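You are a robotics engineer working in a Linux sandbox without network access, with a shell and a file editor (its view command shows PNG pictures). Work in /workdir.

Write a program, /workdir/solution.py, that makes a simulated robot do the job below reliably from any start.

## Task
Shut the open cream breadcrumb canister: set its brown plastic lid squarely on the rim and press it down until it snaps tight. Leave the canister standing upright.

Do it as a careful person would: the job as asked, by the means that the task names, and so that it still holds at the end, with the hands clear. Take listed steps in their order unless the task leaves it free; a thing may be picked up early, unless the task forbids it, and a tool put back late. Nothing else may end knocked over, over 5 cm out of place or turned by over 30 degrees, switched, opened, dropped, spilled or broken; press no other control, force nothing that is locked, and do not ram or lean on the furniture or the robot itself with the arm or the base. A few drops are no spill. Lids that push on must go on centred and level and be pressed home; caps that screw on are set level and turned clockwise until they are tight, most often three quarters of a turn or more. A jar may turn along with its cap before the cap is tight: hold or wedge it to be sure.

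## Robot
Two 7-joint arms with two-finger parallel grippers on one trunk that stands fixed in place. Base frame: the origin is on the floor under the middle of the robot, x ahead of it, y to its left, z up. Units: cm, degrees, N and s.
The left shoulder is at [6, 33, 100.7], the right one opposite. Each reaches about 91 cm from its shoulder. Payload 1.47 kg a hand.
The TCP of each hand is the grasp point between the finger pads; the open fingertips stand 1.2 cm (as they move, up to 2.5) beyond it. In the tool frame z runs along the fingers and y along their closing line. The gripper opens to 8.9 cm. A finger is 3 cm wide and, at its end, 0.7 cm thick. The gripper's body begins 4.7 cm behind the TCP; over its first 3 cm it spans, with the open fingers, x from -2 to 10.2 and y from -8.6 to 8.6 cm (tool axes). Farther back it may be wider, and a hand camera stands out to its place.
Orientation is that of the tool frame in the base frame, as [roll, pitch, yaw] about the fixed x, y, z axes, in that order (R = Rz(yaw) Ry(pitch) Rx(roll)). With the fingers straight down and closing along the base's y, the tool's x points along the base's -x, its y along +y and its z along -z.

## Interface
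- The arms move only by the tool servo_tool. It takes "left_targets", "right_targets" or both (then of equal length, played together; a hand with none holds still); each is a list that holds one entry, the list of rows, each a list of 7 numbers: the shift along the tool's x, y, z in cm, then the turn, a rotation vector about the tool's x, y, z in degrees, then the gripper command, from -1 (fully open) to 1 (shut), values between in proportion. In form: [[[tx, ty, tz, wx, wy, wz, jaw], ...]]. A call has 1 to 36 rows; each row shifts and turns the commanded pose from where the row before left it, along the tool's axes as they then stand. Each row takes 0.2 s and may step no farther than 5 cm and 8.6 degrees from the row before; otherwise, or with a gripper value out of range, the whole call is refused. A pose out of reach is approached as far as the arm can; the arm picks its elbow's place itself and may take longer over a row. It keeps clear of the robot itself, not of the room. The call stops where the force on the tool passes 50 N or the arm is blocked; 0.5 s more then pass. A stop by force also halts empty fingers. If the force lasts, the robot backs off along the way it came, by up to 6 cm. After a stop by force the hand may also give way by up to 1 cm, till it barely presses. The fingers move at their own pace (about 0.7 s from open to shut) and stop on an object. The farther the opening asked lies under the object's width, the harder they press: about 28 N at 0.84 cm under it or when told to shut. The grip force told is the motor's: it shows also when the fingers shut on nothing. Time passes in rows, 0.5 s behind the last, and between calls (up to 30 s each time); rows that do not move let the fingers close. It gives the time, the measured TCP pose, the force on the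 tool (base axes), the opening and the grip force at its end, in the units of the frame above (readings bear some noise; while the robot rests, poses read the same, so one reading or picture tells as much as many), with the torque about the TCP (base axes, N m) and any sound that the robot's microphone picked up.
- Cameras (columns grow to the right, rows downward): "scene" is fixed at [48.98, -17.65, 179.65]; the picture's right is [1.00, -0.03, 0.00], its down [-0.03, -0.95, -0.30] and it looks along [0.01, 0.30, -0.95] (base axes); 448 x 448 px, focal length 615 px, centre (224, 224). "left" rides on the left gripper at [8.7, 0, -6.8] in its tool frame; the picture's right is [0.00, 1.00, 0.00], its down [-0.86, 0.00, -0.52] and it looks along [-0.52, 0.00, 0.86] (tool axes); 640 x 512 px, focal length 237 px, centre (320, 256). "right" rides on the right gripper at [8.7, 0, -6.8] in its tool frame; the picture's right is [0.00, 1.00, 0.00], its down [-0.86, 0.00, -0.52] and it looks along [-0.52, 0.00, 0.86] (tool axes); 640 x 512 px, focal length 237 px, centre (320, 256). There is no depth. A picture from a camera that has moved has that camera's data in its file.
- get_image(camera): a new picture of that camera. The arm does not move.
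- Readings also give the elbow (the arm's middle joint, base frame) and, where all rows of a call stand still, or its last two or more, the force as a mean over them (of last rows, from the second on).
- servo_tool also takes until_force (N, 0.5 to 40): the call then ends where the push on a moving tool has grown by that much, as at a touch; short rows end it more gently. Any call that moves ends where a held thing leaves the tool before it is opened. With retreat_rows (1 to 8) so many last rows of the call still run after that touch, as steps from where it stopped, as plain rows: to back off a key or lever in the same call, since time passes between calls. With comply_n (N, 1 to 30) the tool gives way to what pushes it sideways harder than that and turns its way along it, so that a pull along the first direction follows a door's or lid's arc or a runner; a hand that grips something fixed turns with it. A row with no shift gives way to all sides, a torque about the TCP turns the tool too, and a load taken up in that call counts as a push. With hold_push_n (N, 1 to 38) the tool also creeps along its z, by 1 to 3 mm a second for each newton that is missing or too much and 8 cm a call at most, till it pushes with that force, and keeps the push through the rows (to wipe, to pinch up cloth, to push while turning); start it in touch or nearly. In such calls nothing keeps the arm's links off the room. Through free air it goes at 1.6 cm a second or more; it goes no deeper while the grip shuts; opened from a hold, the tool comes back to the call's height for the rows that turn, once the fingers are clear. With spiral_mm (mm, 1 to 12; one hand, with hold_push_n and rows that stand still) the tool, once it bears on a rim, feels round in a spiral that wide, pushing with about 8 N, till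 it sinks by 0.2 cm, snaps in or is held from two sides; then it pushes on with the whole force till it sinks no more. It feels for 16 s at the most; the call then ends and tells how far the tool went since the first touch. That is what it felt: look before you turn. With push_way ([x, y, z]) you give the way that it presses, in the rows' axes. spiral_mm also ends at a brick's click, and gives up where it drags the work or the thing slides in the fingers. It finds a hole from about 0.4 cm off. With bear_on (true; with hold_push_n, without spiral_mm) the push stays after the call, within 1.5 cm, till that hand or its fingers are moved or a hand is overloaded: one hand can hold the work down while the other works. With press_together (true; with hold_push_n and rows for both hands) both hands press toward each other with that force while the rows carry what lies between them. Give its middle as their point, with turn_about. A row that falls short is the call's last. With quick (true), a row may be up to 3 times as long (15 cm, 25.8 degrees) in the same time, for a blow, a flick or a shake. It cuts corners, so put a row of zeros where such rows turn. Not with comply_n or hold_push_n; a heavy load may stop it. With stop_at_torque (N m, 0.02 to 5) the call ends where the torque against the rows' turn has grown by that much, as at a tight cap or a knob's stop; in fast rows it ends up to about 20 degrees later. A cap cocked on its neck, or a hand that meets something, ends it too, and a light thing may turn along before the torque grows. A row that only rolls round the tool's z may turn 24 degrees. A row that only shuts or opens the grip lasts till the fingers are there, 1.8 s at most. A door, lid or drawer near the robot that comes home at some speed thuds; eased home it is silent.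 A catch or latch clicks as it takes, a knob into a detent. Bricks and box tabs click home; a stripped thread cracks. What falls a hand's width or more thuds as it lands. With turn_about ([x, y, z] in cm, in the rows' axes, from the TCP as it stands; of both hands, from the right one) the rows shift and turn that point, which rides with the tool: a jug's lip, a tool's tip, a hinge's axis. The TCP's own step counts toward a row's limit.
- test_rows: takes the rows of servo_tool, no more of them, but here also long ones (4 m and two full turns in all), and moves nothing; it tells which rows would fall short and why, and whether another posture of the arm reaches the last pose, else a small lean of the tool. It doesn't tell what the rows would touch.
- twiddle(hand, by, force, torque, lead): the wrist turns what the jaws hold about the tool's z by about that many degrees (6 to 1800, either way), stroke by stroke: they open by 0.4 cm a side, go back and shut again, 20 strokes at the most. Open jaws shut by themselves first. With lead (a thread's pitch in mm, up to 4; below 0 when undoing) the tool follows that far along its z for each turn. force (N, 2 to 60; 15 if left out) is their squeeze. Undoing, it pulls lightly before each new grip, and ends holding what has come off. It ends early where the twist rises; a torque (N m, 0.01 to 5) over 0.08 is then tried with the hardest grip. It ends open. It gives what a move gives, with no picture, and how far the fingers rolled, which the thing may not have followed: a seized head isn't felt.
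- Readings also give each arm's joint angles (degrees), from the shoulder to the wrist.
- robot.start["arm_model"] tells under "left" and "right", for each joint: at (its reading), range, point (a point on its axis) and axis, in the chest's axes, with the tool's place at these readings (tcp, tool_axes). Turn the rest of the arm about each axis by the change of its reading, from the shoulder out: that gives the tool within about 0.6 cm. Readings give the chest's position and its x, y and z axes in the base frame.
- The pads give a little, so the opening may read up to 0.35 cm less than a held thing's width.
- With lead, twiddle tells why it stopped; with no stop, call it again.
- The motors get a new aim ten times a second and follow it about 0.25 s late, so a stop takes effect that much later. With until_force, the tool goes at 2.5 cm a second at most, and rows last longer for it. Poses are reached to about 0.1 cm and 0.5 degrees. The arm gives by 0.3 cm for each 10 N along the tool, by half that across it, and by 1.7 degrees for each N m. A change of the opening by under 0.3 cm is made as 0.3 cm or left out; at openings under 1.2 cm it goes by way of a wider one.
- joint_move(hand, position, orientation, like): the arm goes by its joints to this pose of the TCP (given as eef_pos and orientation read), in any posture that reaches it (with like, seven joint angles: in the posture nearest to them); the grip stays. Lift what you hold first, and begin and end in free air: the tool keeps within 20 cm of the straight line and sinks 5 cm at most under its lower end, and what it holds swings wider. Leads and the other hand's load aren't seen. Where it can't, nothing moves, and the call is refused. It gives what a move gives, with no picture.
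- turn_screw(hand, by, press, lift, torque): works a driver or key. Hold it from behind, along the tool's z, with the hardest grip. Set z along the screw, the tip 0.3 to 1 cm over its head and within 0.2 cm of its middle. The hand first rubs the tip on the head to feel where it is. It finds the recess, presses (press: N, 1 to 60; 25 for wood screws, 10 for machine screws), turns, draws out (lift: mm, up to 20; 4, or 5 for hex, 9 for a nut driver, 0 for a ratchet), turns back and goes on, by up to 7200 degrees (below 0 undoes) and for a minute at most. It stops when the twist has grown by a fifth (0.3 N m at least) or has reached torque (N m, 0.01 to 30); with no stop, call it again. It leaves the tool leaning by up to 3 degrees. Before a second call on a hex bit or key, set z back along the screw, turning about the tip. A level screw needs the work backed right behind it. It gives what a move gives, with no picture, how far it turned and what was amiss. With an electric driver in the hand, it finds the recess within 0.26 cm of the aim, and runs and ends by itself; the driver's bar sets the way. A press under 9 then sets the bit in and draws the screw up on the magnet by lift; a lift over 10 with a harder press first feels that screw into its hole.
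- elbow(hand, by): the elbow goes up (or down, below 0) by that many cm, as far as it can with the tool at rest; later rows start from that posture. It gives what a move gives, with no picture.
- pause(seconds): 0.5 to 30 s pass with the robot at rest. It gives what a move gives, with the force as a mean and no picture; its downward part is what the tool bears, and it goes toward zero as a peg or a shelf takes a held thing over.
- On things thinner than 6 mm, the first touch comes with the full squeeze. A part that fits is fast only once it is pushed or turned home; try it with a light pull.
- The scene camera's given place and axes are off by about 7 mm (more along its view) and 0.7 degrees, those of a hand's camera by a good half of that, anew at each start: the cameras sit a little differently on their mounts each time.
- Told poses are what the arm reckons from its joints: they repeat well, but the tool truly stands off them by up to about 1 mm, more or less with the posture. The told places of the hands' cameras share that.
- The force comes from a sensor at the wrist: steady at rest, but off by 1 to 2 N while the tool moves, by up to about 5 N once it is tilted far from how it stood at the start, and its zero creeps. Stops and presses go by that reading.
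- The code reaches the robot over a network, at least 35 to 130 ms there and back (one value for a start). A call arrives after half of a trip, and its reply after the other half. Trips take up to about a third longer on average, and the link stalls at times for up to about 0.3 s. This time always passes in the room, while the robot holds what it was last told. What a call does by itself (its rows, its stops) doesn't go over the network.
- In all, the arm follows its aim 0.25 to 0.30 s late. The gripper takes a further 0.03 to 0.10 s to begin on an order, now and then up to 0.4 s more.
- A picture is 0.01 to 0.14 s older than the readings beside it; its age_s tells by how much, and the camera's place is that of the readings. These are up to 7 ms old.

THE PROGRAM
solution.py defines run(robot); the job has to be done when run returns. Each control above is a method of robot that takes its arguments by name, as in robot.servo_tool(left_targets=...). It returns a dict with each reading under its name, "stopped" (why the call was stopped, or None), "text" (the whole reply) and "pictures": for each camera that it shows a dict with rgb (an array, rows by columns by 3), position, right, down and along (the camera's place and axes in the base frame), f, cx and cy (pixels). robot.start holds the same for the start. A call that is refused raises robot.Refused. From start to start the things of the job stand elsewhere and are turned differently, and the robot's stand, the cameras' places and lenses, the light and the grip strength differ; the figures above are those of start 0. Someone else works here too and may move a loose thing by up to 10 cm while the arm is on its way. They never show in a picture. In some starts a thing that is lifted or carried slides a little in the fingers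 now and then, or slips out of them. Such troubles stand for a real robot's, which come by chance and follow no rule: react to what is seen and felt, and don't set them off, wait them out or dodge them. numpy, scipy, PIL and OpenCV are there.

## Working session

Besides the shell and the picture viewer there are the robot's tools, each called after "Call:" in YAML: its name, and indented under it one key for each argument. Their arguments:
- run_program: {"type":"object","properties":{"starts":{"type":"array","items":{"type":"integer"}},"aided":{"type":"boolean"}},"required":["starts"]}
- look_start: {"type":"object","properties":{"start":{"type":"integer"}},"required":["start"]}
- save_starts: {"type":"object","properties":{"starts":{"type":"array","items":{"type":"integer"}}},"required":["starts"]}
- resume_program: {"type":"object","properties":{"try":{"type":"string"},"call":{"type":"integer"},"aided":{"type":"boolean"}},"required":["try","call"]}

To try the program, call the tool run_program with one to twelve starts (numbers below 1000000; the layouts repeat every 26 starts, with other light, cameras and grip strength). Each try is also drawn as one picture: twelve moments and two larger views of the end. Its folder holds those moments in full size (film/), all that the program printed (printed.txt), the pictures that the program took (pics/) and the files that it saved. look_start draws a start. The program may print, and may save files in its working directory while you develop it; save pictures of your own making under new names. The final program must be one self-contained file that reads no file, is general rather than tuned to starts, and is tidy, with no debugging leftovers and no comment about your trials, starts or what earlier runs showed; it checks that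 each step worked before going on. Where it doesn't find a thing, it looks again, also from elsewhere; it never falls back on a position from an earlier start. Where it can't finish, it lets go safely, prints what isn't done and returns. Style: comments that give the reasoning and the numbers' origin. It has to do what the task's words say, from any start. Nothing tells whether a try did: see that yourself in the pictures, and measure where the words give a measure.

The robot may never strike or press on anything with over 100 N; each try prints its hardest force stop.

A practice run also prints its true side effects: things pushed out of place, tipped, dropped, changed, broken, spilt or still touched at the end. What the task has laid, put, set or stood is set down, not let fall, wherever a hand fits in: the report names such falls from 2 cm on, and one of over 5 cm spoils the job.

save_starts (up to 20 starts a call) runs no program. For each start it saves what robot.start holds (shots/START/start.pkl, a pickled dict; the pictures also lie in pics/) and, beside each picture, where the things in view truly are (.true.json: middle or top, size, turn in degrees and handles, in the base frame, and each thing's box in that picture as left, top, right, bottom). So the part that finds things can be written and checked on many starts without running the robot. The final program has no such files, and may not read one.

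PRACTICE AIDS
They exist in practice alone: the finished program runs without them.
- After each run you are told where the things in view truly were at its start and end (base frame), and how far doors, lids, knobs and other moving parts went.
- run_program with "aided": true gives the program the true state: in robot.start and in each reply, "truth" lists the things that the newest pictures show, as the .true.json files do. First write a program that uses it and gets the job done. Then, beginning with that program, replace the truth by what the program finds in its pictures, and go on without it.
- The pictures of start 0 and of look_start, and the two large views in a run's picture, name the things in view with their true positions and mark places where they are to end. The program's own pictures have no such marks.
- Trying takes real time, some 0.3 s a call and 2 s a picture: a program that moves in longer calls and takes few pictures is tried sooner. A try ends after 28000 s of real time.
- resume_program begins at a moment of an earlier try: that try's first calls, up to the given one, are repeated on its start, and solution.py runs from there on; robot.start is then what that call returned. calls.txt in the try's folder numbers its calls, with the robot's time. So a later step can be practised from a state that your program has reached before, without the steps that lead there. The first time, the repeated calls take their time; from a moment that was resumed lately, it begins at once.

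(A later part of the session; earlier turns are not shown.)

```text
go [ 62.57  -9.99 104.14] -> [ 62.61 -10.   104.1 ] err [ 0.04 -0.01 -0.04] [ 0.  -0.   0.2] F [ 0.7 -0.2  0.1] w 8.88 g 0.0 q [15, 1, 7, 124, 0, 9, 0] t 44.9
go [ 62.57  -9.99 108.14] -> [ 62.6  -10.01 108.07] err [ 0.03 -0.02 -0.07] [-0.   0.1  0.2] F [ 0.6 -0.1  0. ] w 8.88 g 0.2 q [15, -1, 7, 120, 1, 16, -1] t 45.9
on
   TRUE lid ([66.7, -8.5, 102.0], -140.0, 0, [101.5, 102.4])
   TRUE ter ([66.7, -8.5, 96.0], 73.0, 0, [90.0, 102.0])
go [ 51.45 -14.5  108.14] -> [ 51.46 -14.52 108.15] err [ 0.01 -0.02  0.01] [ 0.  -0.1  0.2] F [0.9 0.  0.3] w 8.88 g 0.1 q [17, -25, 5, 143, 7, 17, -5] t 47.5
on_back
   TRUE lid ([66.7, -8.5, 102.0], -140.0, 0, [101.5, 102.4])
   TRUE ter ([66.7, -8.5, 96.0], 73.0, 0, [90.0, 102.0])

start 8: the program ran to its end; ended at 48 s after 42 calls; force stops 0; side effects: none; picture: runs/009_start8/film.png
truly, at the start (base frame, cm): breadcrumb canister middle [63.8, 6.7, 96.0], turned -6.0 degrees; breadcrumb canister lid middle [52.3, -14.1, 90.4], turned -135.0 degrees
truly, at the end (base frame, cm): breadcrumb canister middle [63.8, 6.7, 96.0], turned -6.0 degrees; breadcrumb canister lid middle [63.8, 6.6, 102.0], turned -125.0 degrees; top right drawer unit drawer middle [60.7, -18.3, 78.1], slid to 0.0 (shut 0.0, open 47.5); baking tray middle [78.8, -26.5, 90.9], turned -135.0 degrees
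truly, parts that move: top right drawer unit drawer slides from 0 (shut) to 475 (open) mm: 0 at the start, 0 to 0 on the way, 0 at the end; second right drawer unit drawer slides from 0 (shut) to 475 (open) mm: 0 at the start, 0 to 0 on the way, 0 at the end; third right drawer unit drawer slides from 0 (shut) to 475 (open) mm: 0 at the start, 0 to 0 on the way, 0 at the end
 -6.0, 0, [90.0, 102.0])
grip -0.71 -> [ 51.34 -14.45  92.09] err [0.01 0.05 0.06] [0.3 0.1 0.1] F [ 1.4 -1.6  2. ] w 8.68 g 25.6 q [13, -5, 7, 156, -8, -16, 7] t 32.0
lid_grip
   TRUE lid ([52.4, -14.0, 90.5], -136.0, 0, [90.0, 90.9])
   TRUE ter ([63.8, 6.7, 96.0], -6.0, 0, [90.0, 102.0])
go [ 51.33 -14.5  106.53] -> [ 51.3  -14.52 106.54] err [-0.03 -0.02  0.01] [0.1 0.1 0.1] F [ 1.4 -0.7 -0.2] w 8.68 g 25.4 q [31, -24, -10, 145, -11, 15, 8] t 34.3
held_up
   TRUE lid ([52.3, -14.1, 104.9], -136.0, 0, [104.4, 105.4])
   TRUE ter ([63.8, 6.7, 96.0], -6.0, 0, [90.0, 102.0])
go [ 57.57  -3.55 106.5 ] -> [ 57.62  -3.52 106.47] err [ 0.05  0.03 -0.03] [0.1 0.1 0.1] F [ 1.3 -1.   0.3] w 8.68 g 25.6 q [40, -4, -10, 126, -1, 13, 1] t 36.5
held_side
   TRUE lid ([58.6, -3.0, 104.8], -128.0, 0, [104.4, 105.3])
   TRUE ter ([63.8, 6.7, 96.0], -6.0, 0, [90.0, 102.0])
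go [ 62.86   6.11 105.12] -> [ 62.92   6.16 105.14] err [0.06 0.05 0.02] [ 0.3 -0.1 -0.1] F [ 1.  -0.7  0.1] w 8.68 g 26.2 q [40, 15, -6, 105, 4, 15, -3] t 38.5
held_over
   TRUE lid ([63.8, 6.8, 103.5], -124.0, 0, [103.0, 104.0])
   TRUE ter ([63.8, 6.7, 96.0], -6.0, 0, [90.0, 102.0])
go [ 62.86   6.11 103.12] -> [ 62.86   6.13 104.05] err [-0.    0.02  0.  ] [ 0.3 -0.  -0.1] F [ 1.2 -0.8  0.9] w 8.68 g 25.8 q [40, 16, -5, 106, 4, 13, -3] t 42.0
     ["stopped in row 14 (right hand): the force on the tool changed by as much as was asked; the commanded pose now lies on the row's line, as far along as the tool got"]
held_down
   TRUE lid ([63.8, 6.8, 102.5], -124.0, 0, [102.0, 102.9])
   TRUE ter ([63.8, 6.7, 96.0], -6.0, 0, [90.0, 102.0])
grip -1.00 -> [ 62.86   6.13 104.02] err [-0.    0.02 -0.03] [ 0.3 -0.  -0.1] F [ 1.2 -1.   0. ] w 8.89 g 0.1 q [40, 16, -5, 106, 4, 13, -3] t 43.0
go [ 60.39   4.41 104.05] -> [ 60.47   4.4  104.09] err [ 0.08 -0.01  0.04] [ 0.3 -0.  -0.1] F [ 1.1 -0.9  0. ] w 8.89 g 0.1 q [40, 10, -6, 113, 4, 11, -3] t 45.0
go [ 60.39   4.41 108.05] -> [ 60.45   4.39 107.99] err [ 0.06 -0.02 -0.06] [ 0.1  0.2 -0.2] F [ 1.4 -0.8 -0.5] w 8.89 g 0.0 q [40, 8, -6, 109, 2, 18, -1] t 46.1
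on
   TRUE lid ([63.8, 6.6, 102.0], -125.0, 0, [101.5, 102.4])
   TRUE ter ([63.8, 6.7, 96.0], -6.0, 0, [90.0, 102.0])
go [ 50.5   -2.39 108.05] -> [ 50.58  -2.38 108.03] err [ 0.08  0.01 -0.02] [ 0.1  0.1 -0.2] F [ 1.3 -0.7  0.3] w 8.89 g 0.0 q [39, -15, -5, 134, -4, 15, 3] t 47.8
on_back
   TRUE lid ([63.8, 6.6, 102.0], -125.0, 0, [101.5, 102.4])
   TRUE ter ([63.8, 6.7, 96.0], -6.0, 0, [90.0, 102.0])

start 9: the program ran to its end; ended at 52 s after 42 calls; force stops 0; side effects: none; picture: runs/009_start9/film.png
truly, at the start (base frame, cm): breadcrumb canister middle [71.5, 26.4, 96.0], turned -1.0 degrees; breadcrumb canister lid middle [48.8, -3.5, 90.4], turned -135.0 degrees
truly, at the end (base frame, cm): breadcrumb canister middle [71.4, 26.4, 96.0], turned -1.0 degrees; breadcrumb canister lid middle [71.4, 26.5, 102.0], turned -100.0 degrees
truly, parts that move: top right drawer unit drawer slides from 0 (shut) to 475 (open) mm: 0 at the start, 0 to 0 on the way, 0 at the end; second right drawer unit drawer slides from 0 (shut) to 475 (open) mm: 0 at the start, 0 to 0 on the way, 0 at the end; third right drawer unit drawer slides from 0 (shut) to 475 (open) mm: 0 at the start, 0 to 0 on the way, 0 at the end
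.0])
grip -0.71 -> [48.04 -2.83 92.14] err [ 0.04 -0.01  0.01] [ 0.  -0.   0.1] F [-0.6  0.3  0.3] w 8.67 g 23.5 q [42, 5, -2, 143, -2, -14, 2] t 33.7
lid_grip
   TRUE lid ([48.8, -3.5, 90.5], -135.0, 0, [90.0, 90.9])
   TRUE ter ([71.5, 26.4, 96.0], -1.0, 0, [90.0, 102.0])
go [ 48.    -2.82 106.63] -> [ 48.02  -2.79 106.67] err [0.02 0.03 0.04] [-0.1  0.   0.1] F [-0.2  0.   0. ] w 8.67 g 23.4 q [42, -12, -1, 134, -1, 13, 1] t 36.1
held_up
   TRUE lid ([48.8, -3.5, 105.0], -135.0, 0, [104.5, 105.5])
   TRUE ter ([71.5, 26.4, 96.0], -1.0, 0, [90.0, 102.0])
go [ 63.75  17.75 106.5 ] -> [ 63.74  17.84 106.47] err [-0.01  0.09 -0.03] [-0.1 -0.2  0.2] F [-0.4  0.5 -0.4] w 8.67 g 23.4 q [27, -3, -12, 125, -2, 12, 2] t 39.7
held_side
   TRUE lid ([64.8, 17.5, 104.8], -109.0, 0, [104.3, 105.2])
   TRUE ter ([71.5, 26.4, 96.0], -1.0, 0, [90.0, 102.0])
go [ 70.41  26.57 105.12] -> [ 70.37  26.55 105.15] err [-0.04 -0.02  0.03] [0.1 0.1 0.1] F [ 0.   0.3 -0.2] w 8.67 g 23.7 q [21, 7, -15, 115, 6, 13, -4] t 41.8
held_over
   TRUE lid ([71.4, 26.6, 103.4], -100.0, 0, [103.0, 103.9])
   TRUE ter ([71.5, 26.4, 96.0], -1.0, 0, [90.0, 102.0])
go [ 70.41  26.57 103.12] -> [ 70.37  26.57 103.68] err [-0.04 -0.    0.  ] [0.  0.1 0.1] F [0.1 0.2 0.6] w 8.67 g 23.8 q [20, 8, -15, 117, 7, 10, -5] t 46.2
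     ["stopped in row 18 (left hand): the force on the tool changed by as much as was asked; the commanded pose now lies on the row's line, as far along as the tool got"]
held_down
   TRUE lid ([71.4, 26.5, 102.0], -100.0, 0, [101.5, 102.4])
   TRUE ter ([71.4, 26.4, 96.0], -1.0, 0, [90.0, 102.0])
grip -1.00 -> [ 70.37  26.56 103.68] err [-0.04 -0.01  0.  ] [0.  0.1 0.1] F [ 0.2  0.4 -0.2] w 8.88 g 0.0 q [20, 8, -15, 117, 7, 10, -5] t 47.7
     ['heard: snap']
go [ 67.42  26.87 103.68] -> [ 67.39  26.94 103.62] err [-0.03  0.07 -0.06] [0.  0.1 0.1] F [-0.5 -0.1 -0.2] w 8.88 g 0.1 q [22, 3, -16, 123, 3, 9, -2] t 49.8
go [ 67.42  26.87 107.68] -> [ 67.37  26.93 107.67] err [-0.05  0.06 -0.01] [0.  0.1 0.1] F [ 0.   0.1 -0.4] w 8.88 g 0.1 q [22, 0, -16, 120, 0, 15, 0] t 50.8
on
   TRUE lid ([71.4, 26.5, 102.0], -100.0, 0, [101.5, 102.4])
   TRUE ter ([71.4, 26.4, 96.0], -1.0, 0, [90.0, 102.0])
go [ 55.48  28.08 107.68] -> [ 55.44  28.11 107.6 ] err [-0.04  0.03 -0.08] [-0.  -0.2  0.1] F [-0.4  0.3 -0.3] w 8.88 g 0.1 q [16, -24, -11, 142, -13, 16, 10] t 52.2
on_back
   TRUE lid ([71.4, 26.5, 102.0], -100.0, 0, [101.5, 102.4])
   TRUE ter ([71.4, 26.4, 96.0], -1.0, 0, [90.0, 102.0])

start 10: the program ran to its end; ended at 52 s after 42 calls; force stops 0; side effects: none; picture: runs/009_start10/film.png
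truly, at the start (base frame, cm): breadcrumb canister middle [72.7, 21.1, 96.0], turned -165.0 degrees; breadcrumb canister lid middle [52.3, 0.0, 90.4], turned -135.0 degrees
truly, at the end (base frame, cm): breadcrumb canister middle [72.7, 21.1, 96.0], turned -165.0 degrees; breadcrumb canister lid middle [72.7, 21.1, 102.0], turned -110.0 degrees; top right drawer unit drawer middle [60.7, -4.1, 78.1], slid to 0.0 (shut 0.0, open 47.5)
truly, parts that move: top right drawer unit drawer slides from 0 (shut) to 475 (open) mm: 0 at the start, 0 to 0 on the way, 0 at the end; second right drawer unit drawer slides from 0 (shut) to 475 (open) mm: 0 at the start, 0 to 0 on the way, 0 at the end; third right drawer unit drawer slides from 0 (shut) to 475 (open) mm: 0 at the start, 0 to 0 on the way, 0 at the end
02.0])
grip -0.71 -> [51.5   0.63 92.17] err [0.06 0.02 0.05] [ 0.1 -0.1  0.1] F [0.1 0.6 1.3] w 8.71 g 27.4 q [33, 6, 4, 142, 5, -13, -5] t 34.0
lid_grip
   TRUE lid ([52.4, 0.0, 90.5], -135.0, 0, [90.0, 90.9])
   TRUE ter ([72.7, 21.1, 96.0], -165.0, 0, [90.0, 102.0])
go [ 51.44   0.61 106.62] -> [ 51.47   0.63 106.6 ] err [ 0.03  0.02 -0.02] [ 0.2 -0.   0. ] F [ 0.1  0.1 -0.1] w 8.71 g 28.4 q [41, -10, -5, 133, -4, 13, 3] t 36.4
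held_up
   TRUE lid ([52.4, 0.1, 104.9], -135.0, 0, [104.4, 105.4])
   TRUE ter ([72.7, 21.1, 96.0], -165.0, 0, [90.0, 102.0])
go [ 63.97  13.38 106.5 ] -> [ 63.99  13.42 106.5 ] err [0.02 0.04 0.  ] [ 0.2  0.  -0.1] F [-0.4 -0.1 -0.2] w 8.71 g 28.0 q [32, 0, -13, 122, 0, 13, 0] t 39.0
held_side
   TRUE lid ([65.1, 13.2, 104.8], -118.0, 0, [104.3, 105.2])
   TRUE ter ([72.7, 21.1, 96.0], -165.0, 0, [90.0, 102.0])
go [ 71.57  21.16 105.15] -> [ 71.55  21.19 105.12] err [-0.02  0.03 -0.03] [-0.1 -0.3  0.1] F [0.1 0.1 0. ] w 8.71 g 27.8 q [25, 11, -15, 111, 8, 13, -6] t 41.1
held_over
   TRUE lid ([72.7, 21.1, 103.5], -110.0, 0, [103.0, 103.9])
   TRUE ter ([72.7, 21.1, 96.0], -165.0, 0, [90.0, 102.0])
go [ 71.57  21.16 103.15] -> [ 71.56  21.16 103.7 ] err [-0.01  0.    0.  ] [ 0.  -0.2  0.1] F [0.2 0.2 1.1] w 8.71 g 27.7 q [24, 12, -14, 112, 9, 11, -7] t 45.4
     ["stopped in row 18 (left hand): the force on the tool changed by as much as was asked; the commanded pose now lies on the row's line, as far along as the tool got"]
held_down
   TRUE lid ([72.7, 21.1, 102.0], -110.0, 0, [101.5, 102.5])
   TRUE ter ([72.7, 21.1, 96.0], -165.0, 0, [90.0, 102.0])
grip -1.00 -> [ 71.56  21.16 103.71] err [-0.01  0.    0.01] [ 0.  -0.3  0.1] F [ 0.3 -0.2  0.1] w 8.88 g 0.1 q [24, 12, -14, 112, 9, 11, -7] t 47.0
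go [ 68.61  21.68 103.7 ] -> [ 68.67  21.64 103.69] err [ 0.06 -0.04 -0.01] [ 0.  -0.3  0.1] F [ 0.1 -0.1  0.1] w 8.88 g 0.0 q [26, 6, -16, 119, 6, 9, -4] t 48.9
go [ 68.61  21.68 107.7 ] -> [ 68.63  21.72 107.67] err [ 0.02  0.04 -0.03] [ 0.1 -0.   0.1] F [-0.1  0.3 -0.1] w 8.88 g 0.0 q [27, 4, -17, 115, 3, 16, -2] t 49.9
on
   TRUE lid ([72.7, 21.1, 102.0], -110.0, 0, [101.5, 102.4])
   TRUE ter ([72.7, 21.1, 96.0], -165.0, 0, [90.0, 102.0])
go [ 56.8   23.79 107.7 ] -> [ 56.88  23.78 107.67] err [ 0.08 -0.01 -0.03] [ 0.1 -0.1  0.2] F [-0.1 -0.1 -0.2] w 8.88 g 0.1 q [23, -20, -13, 139, -13, 15, 10] t 51.5
on_back
   TRUE lid ([72.7, 21.1, 102.0], -110.0, 0, [101.5, 102.4])
   TRUE ter ([72.7, 21.1, 96.0], -165.0, 0, [90.0, 102.0])

start 11: the program ran to its end; ended at 49 s after 42 calls; force stops 0; side effects: none; picture: runs/009_start11/film.png
truly, at the start (base frame, cm): breadcrumb canister middle [51.2, 54.8, 96.0], turned -46.0 degrees; breadcrumb canister lid middle [47.0, 32.0, 90.4], turned -90.0 degrees
truly, at the end (base frame, cm): breadcrumb canister middle [51.2, 54.8, 96.0], turned -46.0 degrees; breadcrumb canister lid middle [51.2, 54.8, 102.0], turned -63.0 degrees; top right drawer unit drawer middle [55.9, 35.0, 78.1], slid to 0.0 (shut 0.0, open 47.5); baking tray middle [74.5, 42.0, 90.9], turned -90.0 degrees
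truly, parts that move: top right drawer unit drawer slides from 0 (shut) to 475 (open) mm: 0 at the start, 0 to 0 on the way, 0 at the end; second right drawer unit drawer slides from 0 (shut) to 475 (open) mm: 0 at the start, 0 to 0 on the way, 0 at the end; third right drawer unit drawer slides from 0 (shut) to 475 (open) mm: 0 at the start, 0 to 0 on the way, 0 at the end
0, 102.0])
grip -0.71 -> [45.94 32.09 92.15] err [-0.01  0.06  0.04] [ 0.1 -0.1  0.1] F [ 0.3 -0.4  0.8] w 8.65 g 25.7 q [3, -24, 0, 173, 4, -14, -3] t 32.5
lid_grip
   TRUE lid ([47.1, 32.0, 90.5], -90.0, 0, [90.0, 90.9])
   TRUE ter ([51.2, 54.8, 96.0], -46.0, 0, [90.0, 102.0])
go [ 45.95  32.03 106.61] -> [ 45.9   32.03 106.63] err [-0.05  0.    0.02] [ 0.1 -0.1  0.1] F [ 0.3 -0.3  0.3] w 8.65 g 25.6 q [-1, -46, 2, 159, 4, 22, -3] t 34.9
held_up
   TRUE lid ([47.1, 32.0, 104.9], -90.0, 0, [104.5, 105.4])
   TRUE ter ([51.2, 54.8, 96.0], -46.0, 0, [90.0, 102.0])
go [ 48.22  43.5  106.5 ] -> [ 48.27  43.48 106.57] err [ 0.05 -0.02  0.07] [-0.1 -0.  -0. ] F [ 0.7 -0.5  0.7] w 8.65 g 25.8 q [-14, -37, 0, 154, 0, 18, 0] t 36.8
held_side
   TRUE lid ([49.4, 43.8, 104.8], -74.0, 0, [104.3, 105.3])
   TRUE ter ([51.2, 54.8, 96.0], -46.0, 0, [90.0, 102.0])
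go [ 50.16  54.25 105.22] -> [ 50.19  54.27 105.21] err [ 0.03  0.02 -0.01] [ 0.2  0.3 -0.1] F [0.7 0.  0.7] w 8.65 g 26.1 q [-24, -23, -2, 146, -4, 12, 2] t 38.8
held_over
   TRUE lid ([51.2, 54.8, 103.5], -63.0, 0, [103.0, 104.0])
   TRUE ter ([51.2, 54.8, 96.0], -46.0, 0, [90.0, 102.0])
go [ 50.16  54.25 103.22] -> [ 50.22  54.27 103.7 ] err [0.06 0.02 0.  ] [ 0.2 -0.  -0.2] F [ 0.6 -0.1  1.3] w 8.65 g 26.0 q [-24, -22, -3, 148, -3, 8, 2] t 43.3
     ["stopped in row 19 (left hand): the force on the tool changed by as much as was asked; the commanded pose now lies on the row's line, as far along as the tool got"]
held_down
   TRUE lid ([51.2, 54.8, 102.0], -63.0, 0, [101.5, 102.4])
   TRUE ter ([51.2, 54.8, 96.0], -46.0, 0, [90.0, 102.0])
grip -1.00 -> [ 50.22  54.27 103.68] err [ 0.06  0.02 -0.02] [ 0.1  0.1 -0.2] F [ 0.7 -0.2  0.7] w 8.89 g 0.0 q [-24, -22, -2, 148, -3, 8, 2] t 44.2
go [ 47.46  52.95 103.7 ] -> [ 47.51  52.97 103.66] err [ 0.05  0.02 -0.04] [ 0.2 -0.  -0.2] F [0.5 0.  0.5] w 8.89 g 0.0 q [-24, -28, -2, 153, -4, 10, 2] t 46.3
go [ 47.46  52.95 107.7 ] -> [ 47.51  52.96 107.67] err [ 0.05  0.01 -0.03] [ 0.2 -0.  -0.2] F [ 0.6 -0.5  0.5] w 8.89 g 0.1 q [-23, -31, -2, 148, -3, 18, 2] t 47.4
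on
   TRUE lid ([51.2, 54.8, 102.0], -63.0, 0, [101.5, 102.4])
   TRUE ter ([51.2, 54.8, 96.0], -46.0, 0, [90.0, 102.0])
go [ 36.65  47.74 107.7 ] -> [ 36.71  47.8  107.58] err [ 0.06  0.06 -0.12] [ 0.3 -0.2 -0.1] F [0.3 0.1 0.7] w 8.89 g 0.0 q [-24, -64, -2, 164, -4, 34, 2] t 48.7
on_back
   TRUE lid ([51.2, 54.8, 102.0], -63.0, 0, [101.5, 102.4])
   TRUE ter ([51.2, 54.8, 96.0], -46.0, 0, [90.0, 102.0])

start 12: the program ran to its end; ended at 48 s after 42 calls; force stops 0; side effects: none; picture: runs/009_start12/film.png
truly, at the start (base frame, cm): breadcrumb canister middle [69.3, -2.1, 96.0], turned -175.0 degrees; breadcrumb canister lid middle [52.3, -14.1, 90.4], turned -135.0 degrees
truly, at the end (base frame, cm): breadcrumb canister middle [69.3, -2.1, 96.0], turned -175.0 degrees; breadcrumb canister lid middle [52.4, -14.0, 90.4], turned -137.0 degrees; baking tray middle [78.8, -26.5, 90.9], turned -135.0 degrees
truly, parts that move: top right drawer unit drawer slides from 0 (shut) to 475 (open) mm: 0 at the start, 0 to 0 on the way, 0 at the end; second right drawer unit drawer slides from 0 (shut) to 475 (open) mm: 0 at the start, 0 to 0 on the way, 0 at the end; third right drawer unit drawer slides from 0 (shut) to 475 (open) mm: 0 at the start, 0 to 0 on the way, 0 at the end
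, -14.1, 90.4], -135.0, 0, [90.0, 90.9])
   TRUE ter ([69.3, -2.1, 96.0], -175.0, 0, [90.0, 102.0])
grip -0.71 -> [ 51.34 -14.5   92.19] err [ 0.01 -0.   -0.01] [ 0.1 -0.1  0.1] F [-0.5 -0.4  0.4] w 8.67 g 27.7 q [20, -5, 2, 156, -3, -16, 2] t 31.0
lid_grip
   TRUE lid ([52.5, -14.1, 90.5], -136.0, 0, [90.0, 90.9])
   TRUE ter ([69.3, -2.1, 96.0], -175.0, 0, [90.0, 102.0])
go [ 51.33 -14.5  106.7 ] -> [ 51.34 -14.55 101.86] err [0. 0. 0.] [0. 0. 0.] F [-0.3 -0.1 -1.7] w 7.62 g 0.2 q [24, -20, -3, 150, -4, 5, 3] t 32.7
     ['stopped in row 6 (right hand): the held thing left the tool; the commanded pose is now the measured one']
held_up
   TRUE lid ([52.4, -14.0, 90.4], -137.0, 0, [90.0, 90.9])
   TRUE ter ([69.3, -2.1, 96.0], -175.0, 0, [90.0, 102.0])
go [ 59.32  -8.93 106.5 ] -> [ 59.35  -8.92 106.51] err [0.03 0.01 0.01] [-0.1  0.3 -0.2] F [-0.1 -0.5 -1.1] w 7.62 g 0.0 q [27, -5, -3, 127, -1, 13, 1] t 34.6
held_side
   TRUE lid ([52.4, -14.0, 90.4], -137.0, 0, [90.0, 90.9])
   TRUE ter ([69.3, -2.1, 96.0], -175.0, 0, [90.0, 102.0])
go [ 75.99   3.19 119.6 ] -> [ 75.97   3.17 119.61] err [-0.02 -0.02  0.01] [-0.2  0.1 -0.1] F [-0.2 -0.4 -1.1] w 7.62 g 0.1 q [28, 41, -1, 42, 0, 53, 0] t 38.0
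held_over
   TRUE lid ([52.4, -14.0, 90.4], -137.0, 0, [90.0, 90.9])
   TRUE ter ([69.3, -2.1, 96.0], -175.0, 0, [90.0, 102.0])
go [ 75.99   3.19 117.6 ] -> [ 75.99   3.16 117.59] err [ 0.   -0.03 -0.01] [-0.2  0.1 -0.1] F [-0.2 -0.6 -1.2] w 7.62 g 0.1 q [28, 38, -1, 50, 0, 47, 0] t 42.7
held_down
   TRUE lid ([52.4, -14.0, 90.4], -137.0, 0, [90.0, 90.9])
   TRUE ter ([69.3, -2.1, 96.0], -175.0, 0, [90.0, 102.0])
grip -1.00 -> [ 75.99   3.16 117.62] err [ 0.   -0.03  0.02] [-0.2  0.1 -0.1] F [-0.4 -0.6 -1.1] w 8.87 g 0.0 q [28, 38, -1, 50, 0, 47, 0] t 43.8
go [ 73.29   1.88 117.6 ] -> [ 73.31   1.88 117.66] err [0.02 0.   0.06] [-0.1  0.1 -0.2] F [-0.5 -0.3 -1.4] w 8.87 g 0.0 q [28, 28, -1, 66, 0, 42, 0] t 45.6
go [ 73.29   1.88 121.6 ] -> [ 73.32   1.87 121.6 ] err [ 0.03 -0.01 -0.  ] [-0.2  0.1 -0.2] F [-0.1 -0.4 -1.3] w 8.87 g 0.1 q [28, 31, -1, 54, 0, 50, 0] t 46.7
on
   TRUE lid ([52.4, -14.0, 90.4], -137.0, 0, [90.0, 90.9])
   TRUE ter ([69.3, -2.1, 96.0], -175.0, 0, [90.0, 102.0])
go [ 62.51  -3.39 121.6 ] -> [ 62.54  -3.42 121.57] err [ 0.03 -0.03 -0.03] [ 0.2 -0.1  0. ] F [-0.4 -0.4 -1.2] w 8.87 g 0.1 q [28, 2, 0, 95, 0, 38, 0] t 48.3
on_back
   TRUE lid ([52.4, -14.0, 90.4], -137.0, 0, [90.0, 90.9])
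   TRUE ter ([69.3, -2.1, 96.0], -175.0, 0, [90.0, 102.0])
```

```bash
cd /workdir; ls runs/009_start1; python3 -c "
import pickle,numpy as np,cv2
S=pickle.load(open('runs/009_start4/shots.pkl','rb'))
ims=[]
for s in S:
    if s['tag'] in ('lid_in','held_up','held_down','lid_grip','held_over','lid_roll-'): continue
    im=s['pic']['rgb'].copy(); cv2.putText(im,s['tag'],(5,25),0,0.8,(255,0,0),2); ims.append(cv2.resize(im,None,fx=.75,fy=.75,interpolation=cv2.INTER_AREA))
M=np.vstack([np.hstack(ims[j*4:j*4+4]) for j in range(3)])
cv2.imwrite('tmp/m.png',M[:,:,::-1])
"
```

```text
calls.txt
film
film.png
pics
printed.txt
shots.pkl
solution.py
```

View /workdir/tmp/m.png

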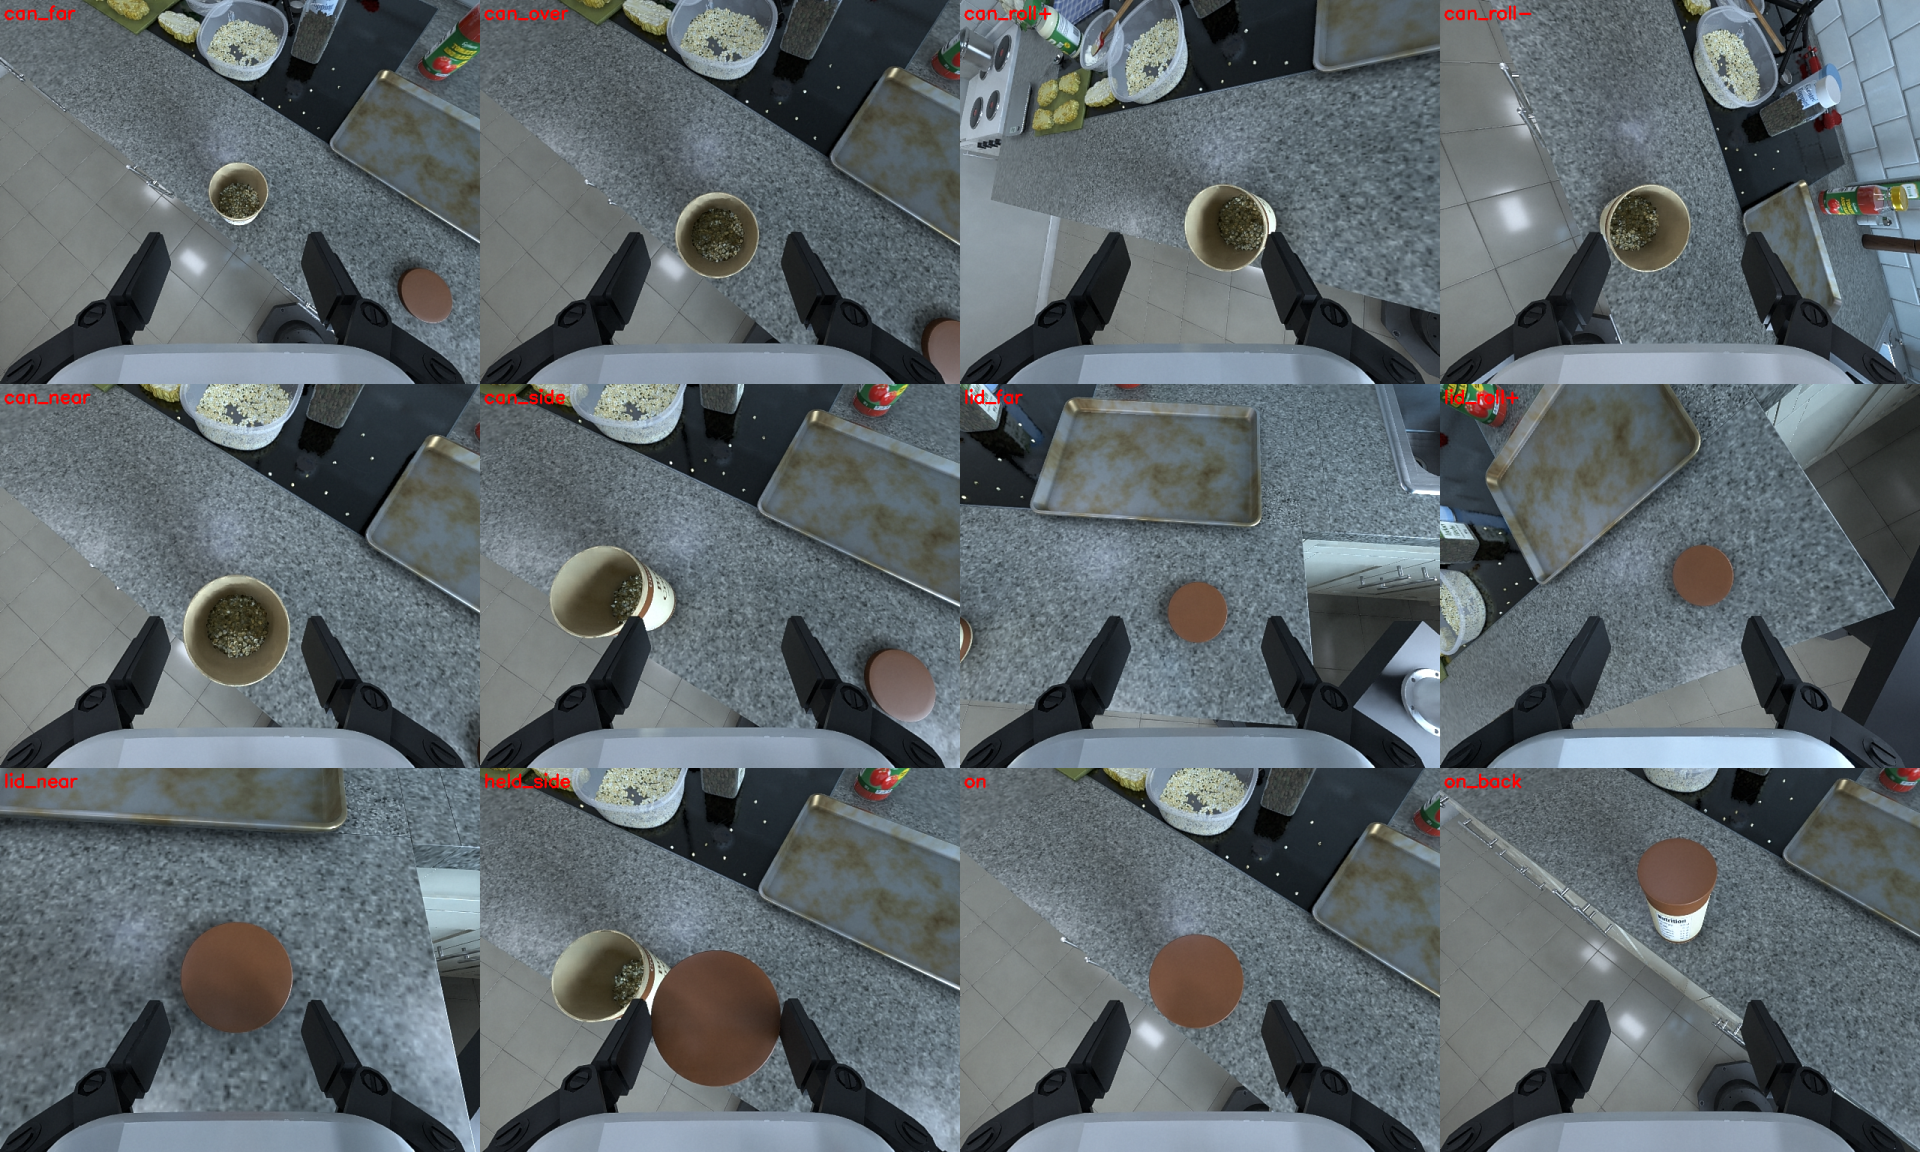

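```bash
cd /workdir; ls; ls runs; cat dev/lib1.py; cat dev/e8.py
```

```text
dev
pics
runs
shots
solution.py
start0
tmp
002_start0
003_start0
004_start0
005_start0
006_start0
007_start0
008_start0
009_start1
009_start10
009_start11
009_start12
009_start2
009_start3
009_start4
009_start5
009_start6
009_start7
009_start8
009_start9
import numpy as np, cv2
from scipy.spatial.transform import Rotation as Rot
np.set_printoptions(precision=2, suppress=True, linewidth=160)
UP = np.array([0, 0, 1.])
LID = 'breadcrumb canister lid'; CAN = 'breadcrumb canister'

class Arm:
    def __init__(s, robot, hand):
        s.robot, s.hand = robot, hand
        s.r = robot.start
        s.jaw = -1.0
        s.sync()
    def sync(s): s.cp, s.cR = s.p, s.R
    @property
    def p(s): return np.array(s.r[s.hand + '_eef_pos'], float)
    @property
    def R(s): return Rot.from_euler('xyz', s.r[s.hand + '_orientation'], degrees=True).as_matrix()
    @property
    def F(s): return np.array(s.r[s.hand + '_wrist_force'], float)
    @property
    def w(s): return s.r[s.hand + '_width']
    def rows(s, p, R, step=4.0, turn=8.0):
        p0, R0 = s.cp, s.cR
        rv = Rot.from_matrix(R0.T @ R).as_rotvec(degrees=True)
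        n = int(max(1, np.ceil(np.linalg.norm(p - p0) / step), np.ceil(np.linalg.norm(rv) / turn)))
        out = []
        Rk = R0
        for k in range(n):
            out.append(list(map(float, Rk.T @ (p - p0) / n)) + list(map(float, rv / n)) + [s.jaw])
            Rk = Rk @ Rot.from_rotvec(rv / n, degrees=True).as_matrix()
        return out
    def servo(s, rows, **kw):
        s.r = s.robot.servo_tool(**{s.hand + '_targets': [rows]}, **kw)
        return s.r
    def jm(s, p, R, like=None):
        kw = {} if like is None else dict(like=like)
        s.r = s.robot.joint_move(hand=s.hand, position=list(map(float, p)), orientation=rpy(R), **kw)
        s.cp, s.cR = np.array(p, float), R
        s.log('jm %s' % p)
    def go(s, p, R=None, step=4.0, **kw):
        p = np.array(p, float)
        R = s.cR if R is None else R
        rows = s.rows(p, R, step)
        p0 = s.cp
        for i in range(0, len(rows), 36):
            s.servo(rows[i:i + 36], **kw)
            if s.r['stopped']: break
        if s.r['stopped']:
            if "row's line" in s.r['stopped']:
                u = (p - p0) / np.linalg.norm(p - p0)
                s.cp, s.cR = p0 + u * ((s.p - p0) @ u), R
            else: s.sync()
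        else: s.cp, s.cR = p, R
        s.log('go %s' % p)
        return s.r
    def grip(s, jaw, n=1):
        s.jaw = float(jaw)
        s.servo([[0, 0, 0, 0, 0, 0, s.jaw]] * n)
        if s.r['stopped']: s.sync()
        s.log('grip %.2f' % jaw)
    def log(s, t):
        h = s.hand
        print(t, '->', s.p, 'err', s.p - s.cp, Rot.from_matrix(s.R @ s.cR.T).as_rotvec(degrees=True).round(1), 'F', s.F, 'w', s.r[h + '_width'], 'g', s.r[h + '_grasp_force'], 'stop', s.r['stopped'], 't', s.r['time'])
        extra = [l for l in s.r['text'].split('\n') if not l.startswith(('left', 'right', 'time', 'chest', 'stopped'))]
        if extra: print('    ', extra)

def truth(r, name):
    for t in r['truth']:
        if t['name'] == name: return t
def tr(r, name=LID):
    t = truth(r, name)
    print('   TRUE', name[-3:], None if t is None else (t['centre'], t['yaw'], t['tilt'], t['foot_top_z']))
    return None if t is None else np.array(t['centre'])
def lean(yaw, th):
    y, t = np.radians(yaw), np.radians(th)
    a = np.array([np.cos(y), np.sin(y), 0]); up = np.array([0, 0, 1.])
    z = a * np.sin(t) - up * np.cos(t); x = a * np.cos(t) + up * np.sin(t)
    return np.column_stack([x, np.cross(z, x), z])
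def rpy(R): return [float(v) for v in Rot.from_matrix(R).as_euler('xyz', degrees=True)]
def tip(w): return float(np.interp(w, [0, 4.4, 7.08, 8.0, 8.5, 8.88], [2.49, 2.42, 1.92, 1.61, 1.44, 1.29]))
def hor(yaw): return np.array([np.cos(np.radians(yaw)), np.sin(np.radians(yaw)), 0])
def jaw_of(w): return float(np.clip(1 - 2 * w / 8.88, -1, 1))

SH = {'left': np.array([6, 33, 100.7]), 'right': np.array([6, -33, 100.7])}
def azim(hand, p):
    d = np.asarray(p)[:2] - SH[hand][:2]
    return float(np.degrees(np.arctan2(d[1], d[0])))
def planar(hand, p, th):
    t = np.radians(th)
    rho = np.linalg.norm(np.asarray(p)[:2] - SH[hand][:2]) - 24.67 * np.sin(t) - 7.6 * np.cos(t)
    h = p[2] - SH[hand][2] + 24.67 * np.cos(t) - 7.6 * np.sin(t)
    D = np.hypot(rho, h); L1, L2 = 29.77, 35.11
    a1 = np.degrees(np.arctan2(rho, h) - np.arccos(np.clip((L1**2 + D**2 - L2**2) / (2 * L1 * D), -1, 1)))
    bend = 180 - np.degrees(np.arccos(np.clip((L1**2 + L2**2 - D**2) / (2 * L1 * L2), -1, 1)))
    q2 = a1 - 10.16; q4 = bend + 10.16 + 12.75
    az = azim(hand, p)
    return [float(v) for v in (az if hand == 'right' else -az, q2, 0, q4, 0, 180 - th - q2 - q4, 0)]
_log = Arm.log
def _log2(s, t):
    h = s.hand
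    print(t, '->', s.p, 'err', s.p - s.cp, Rot.from_matrix(s.R @ s.cR.T).as_rotvec(degrees=True).round(1), 'F', s.F, 'w', s.r[h + '_width'], 'g', s.r[h + '_grasp_force'], 'q', [round(v) for v in s.r[h + '_joint angles']], 't', s.r['time'])
    extra = [l for l in s.r['text'].split('\n') if not l.startswith(('left', 'right', 'time', 'chest', 'stops so far'))]
    if extra: print('    ', extra)
Arm.log = _log2
def rgo(A, p, th, **kw): return A.go(p, lean(azim(A.hand, p), th), **kw)
def rjm(A, p, th): return A.jm(p, lean(azim(A.hand, p), th), like=planar(A.hand, p, th))
import pickle
def run(robot):
    lid = np.array(truth(robot.start, LID)['centre'])
    can = np.array(truth(robot.start, CAN)['centre'])
    rho = lambda h, p: np.linalg.norm(p[:2] - SH[h][:2])
    hand = 'right' if rho('right', can) < max(rho('left', can), 72) else 'left'
    other = 'left' if hand == 'right' else 'right'
    s = 1 if other == 'left' else -1
    B = Arm(robot, other)
    B.go(np.array([35, s * 40, 124.]), down0 := Rot.from_euler('z', s * 35, degrees=True).as_matrix() @ B.cR)
    A = Arm(robot, hand); th = 45
    shots = []
    def shot(tag):
        r = robot.get_image(camera=hand)
        shots.append(dict(tag=tag, pic=r['pictures'][hand], truth=r['truth'], p=A.p, R=A.R, w=A.w))
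        print(tag); l = tr(r); c = tr(r, CAN)
        return l, c
    def roll(p, th, ang): return lean(azim(hand, p), th) @ Rot.from_euler('z', ang, degrees=True).as_matrix()
    a = hor(azim(hand, can))
    rim = np.array([can[0], can[1], 102.0])
    try:
        rjm(A, rim - 8 * a + 13 * UP, th); l, c = shot('can_far')
        if c is not None: rim[:2] = c[:2]; a = hor(azim(hand, rim))
        p = rim - 2 * a + 7 * UP
        rgo(A, p, th); shot('can_over')
        A.go(p, roll(p, th, 40)); shot('can_roll+')
        A.go(p, roll(p, th, -40)); shot('can_roll-')
        rgo(A, rim - 1.1 * a + 3.2 * UP, th); shot('can_near')
        u = lid - rim; u[2] = 0; u /= np.linalg.norm(u)
        rgo(A, rim - 1.1 * a + 11 * u + 4.5 * UP, th); l, c = shot('can_side')
        if l is not None: lid = l
        a = hor(azim(hand, lid))
        p = lid - 3 * a + 16 * UP
        rgo(A, p, th); l, c = shot('lid_far')
        if l is not None: lid = l
        a = hor(azim(hand, lid)); p = lid - 3 * a + 16 * UP
        A.go(p, roll(p, 30, 40)); shot('lid_roll+')
        A.go(p, roll(p, 30, -40)); shot('lid_roll-')
        rgo(A, p, th)
        rgo(A, lid - 4 * a + 3 * UP, th); l, c = shot('lid_near')
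        if l is not None: lid = l
        rgo(A, lid - 4 * a, th, step=0.2, until_force=2)
        z0 = A.p[2]
        g = lid - 1.05 * a; g[2] = z0 + 0.2
        rgo(A, g - 2.95 * a, th, step=1)
        rgo(A, g, th, step=0.5)
        shot('lid_in')
        A.grip(jaw_of(7.6))
        shot('lid_grip')
        rgo(A, g + 14.5 * UP, th, step=2)
        shot('held_up')
        a = hor(azim(hand, rim))
        rgo(A, rim - 1.1 * a + 11 * u + 4.5 * UP, th, step=2); l, c = shot('held_side')
        if c is not None: rim[:2] = c[:2]
        rel = A.R.T @ (l - A.p)
        R = lean(azim(hand, rim), th)
        top = rim + 0.45 * UP - R @ rel
        rgo(A, top + 1 * UP, th, step=2); shot('held_over')
        rgo(A, top - 1.0 * UP, th, step=0.1, until_force=2); shot('held_down')
        A.grip(-1)
        rgo(A, A.cp - 3 * a, th, step=0.5)
        rgo(A, A.cp + 4 * UP, th, step=2); shot('on')
        rgo(A, A.cp - 12 * a, th); shot('on_back')
    finally:
        pickle.dump(shots, open('shots.pkl', 'wb'))
```

```bash
cd /workdir; cat dev/e6.py; cat shots/0/pics/000_scene.true.json | head -c 3000
```

```text
def run(robot):
    A = Arm(robot, 'left'); th = 45; A.jaw = 1
    A.log('start')
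    way = [float(v) for v in A.R.T @ -UP]
    for f in (8, 11, 14, 18, 25, 32):
        A.servo([[0, 0, 0, 0, 0, 0, 1]] * 6, hold_push_n=f, push_way=way)
        A.log('push %d' % f)
        print(A.r.keys())
        A.r = robot.pause(seconds=0.5); A.log('pause')
        r = robot.get_image(camera='left'); tr(r); tr(r, CAN)
    A.sync()
    rgo(A, A.cp + 2 * UP, th, step=0.5)
    rgo(A, A.cp - 3 * UP, th, step=0.1, until_force=2)
    rgo(A, A.cp + 5 * UP, th, step=1)
    r = robot.get_image(camera='left'); tr(r); tr(r, CAN)
{"time_s": 0.0, "things": [{"name": "breadcrumb canister", "centre": [67.5, 14.9, 96.0], "size": [8.4, 8.4, 12.0], "yaw": 174.0, "tilt": 0, "foot_top_z": [90.0, 102.0], "box": [311, 139, 385, 223]}, {"name": "breadcrumb canister lid", "centre": [55.9, -10.6, 90.4], "size": [9.1, 8.9, 0.9], "yaw": -135.0, "tilt": 0, "foot_top_z": [90.0, 90.9], "box": [241, 336, 304, 401]}]}
```

```bash
cd /workdir; python3 -c "
import pickle,cv2,numpy as np
ims=[]
for s in range(12):
    d=pickle.load(open(f'shots/{s}/start.pkl','rb'))
    ims.append(d['pictures']['scene']['rgb'])
m=np.vstack([np.hstack(ims[i*4:i*4+4]) for i in range(3)])
cv2.imwrite('tmp/m.png',m[...,::-1])
print(d.keys()); print({k:(v if k!='rgb' else v.shape) for k,v in d['pictures']['scene'].items()})
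"
```

```text
dict_keys(['stopped', 'text', 'time', 'left_eef_pos', 'left_orientation', 'left_wrist_force', 'left_wrist_torque', 'left_width', 'left_grasp_force', 'left_joint angles', 'left_elbow', 'right_eef_pos', 'right_orientation', 'right_wrist_force', 'right_wrist_torque', 'right_width', 'right_grasp_force', 'right_joint angles', 'right_elbow', 'chest position', 'chest axes', 'pictures', 'arm_model'])
{'position': array([ 58.58,  50.82, 182.87]), 'right': array([-0.6569,  0.754 ,  0.    ]), 'down': array([ 0.7086,  0.6174, -0.3415]), 'along': array([-0.2575, -0.2244, -0.9399]), 'f': 547.4, 'cx': 224.0, 'cy': 224.0, 'age_s': 0.092, 'rgb': (448, 448, 3)}
```

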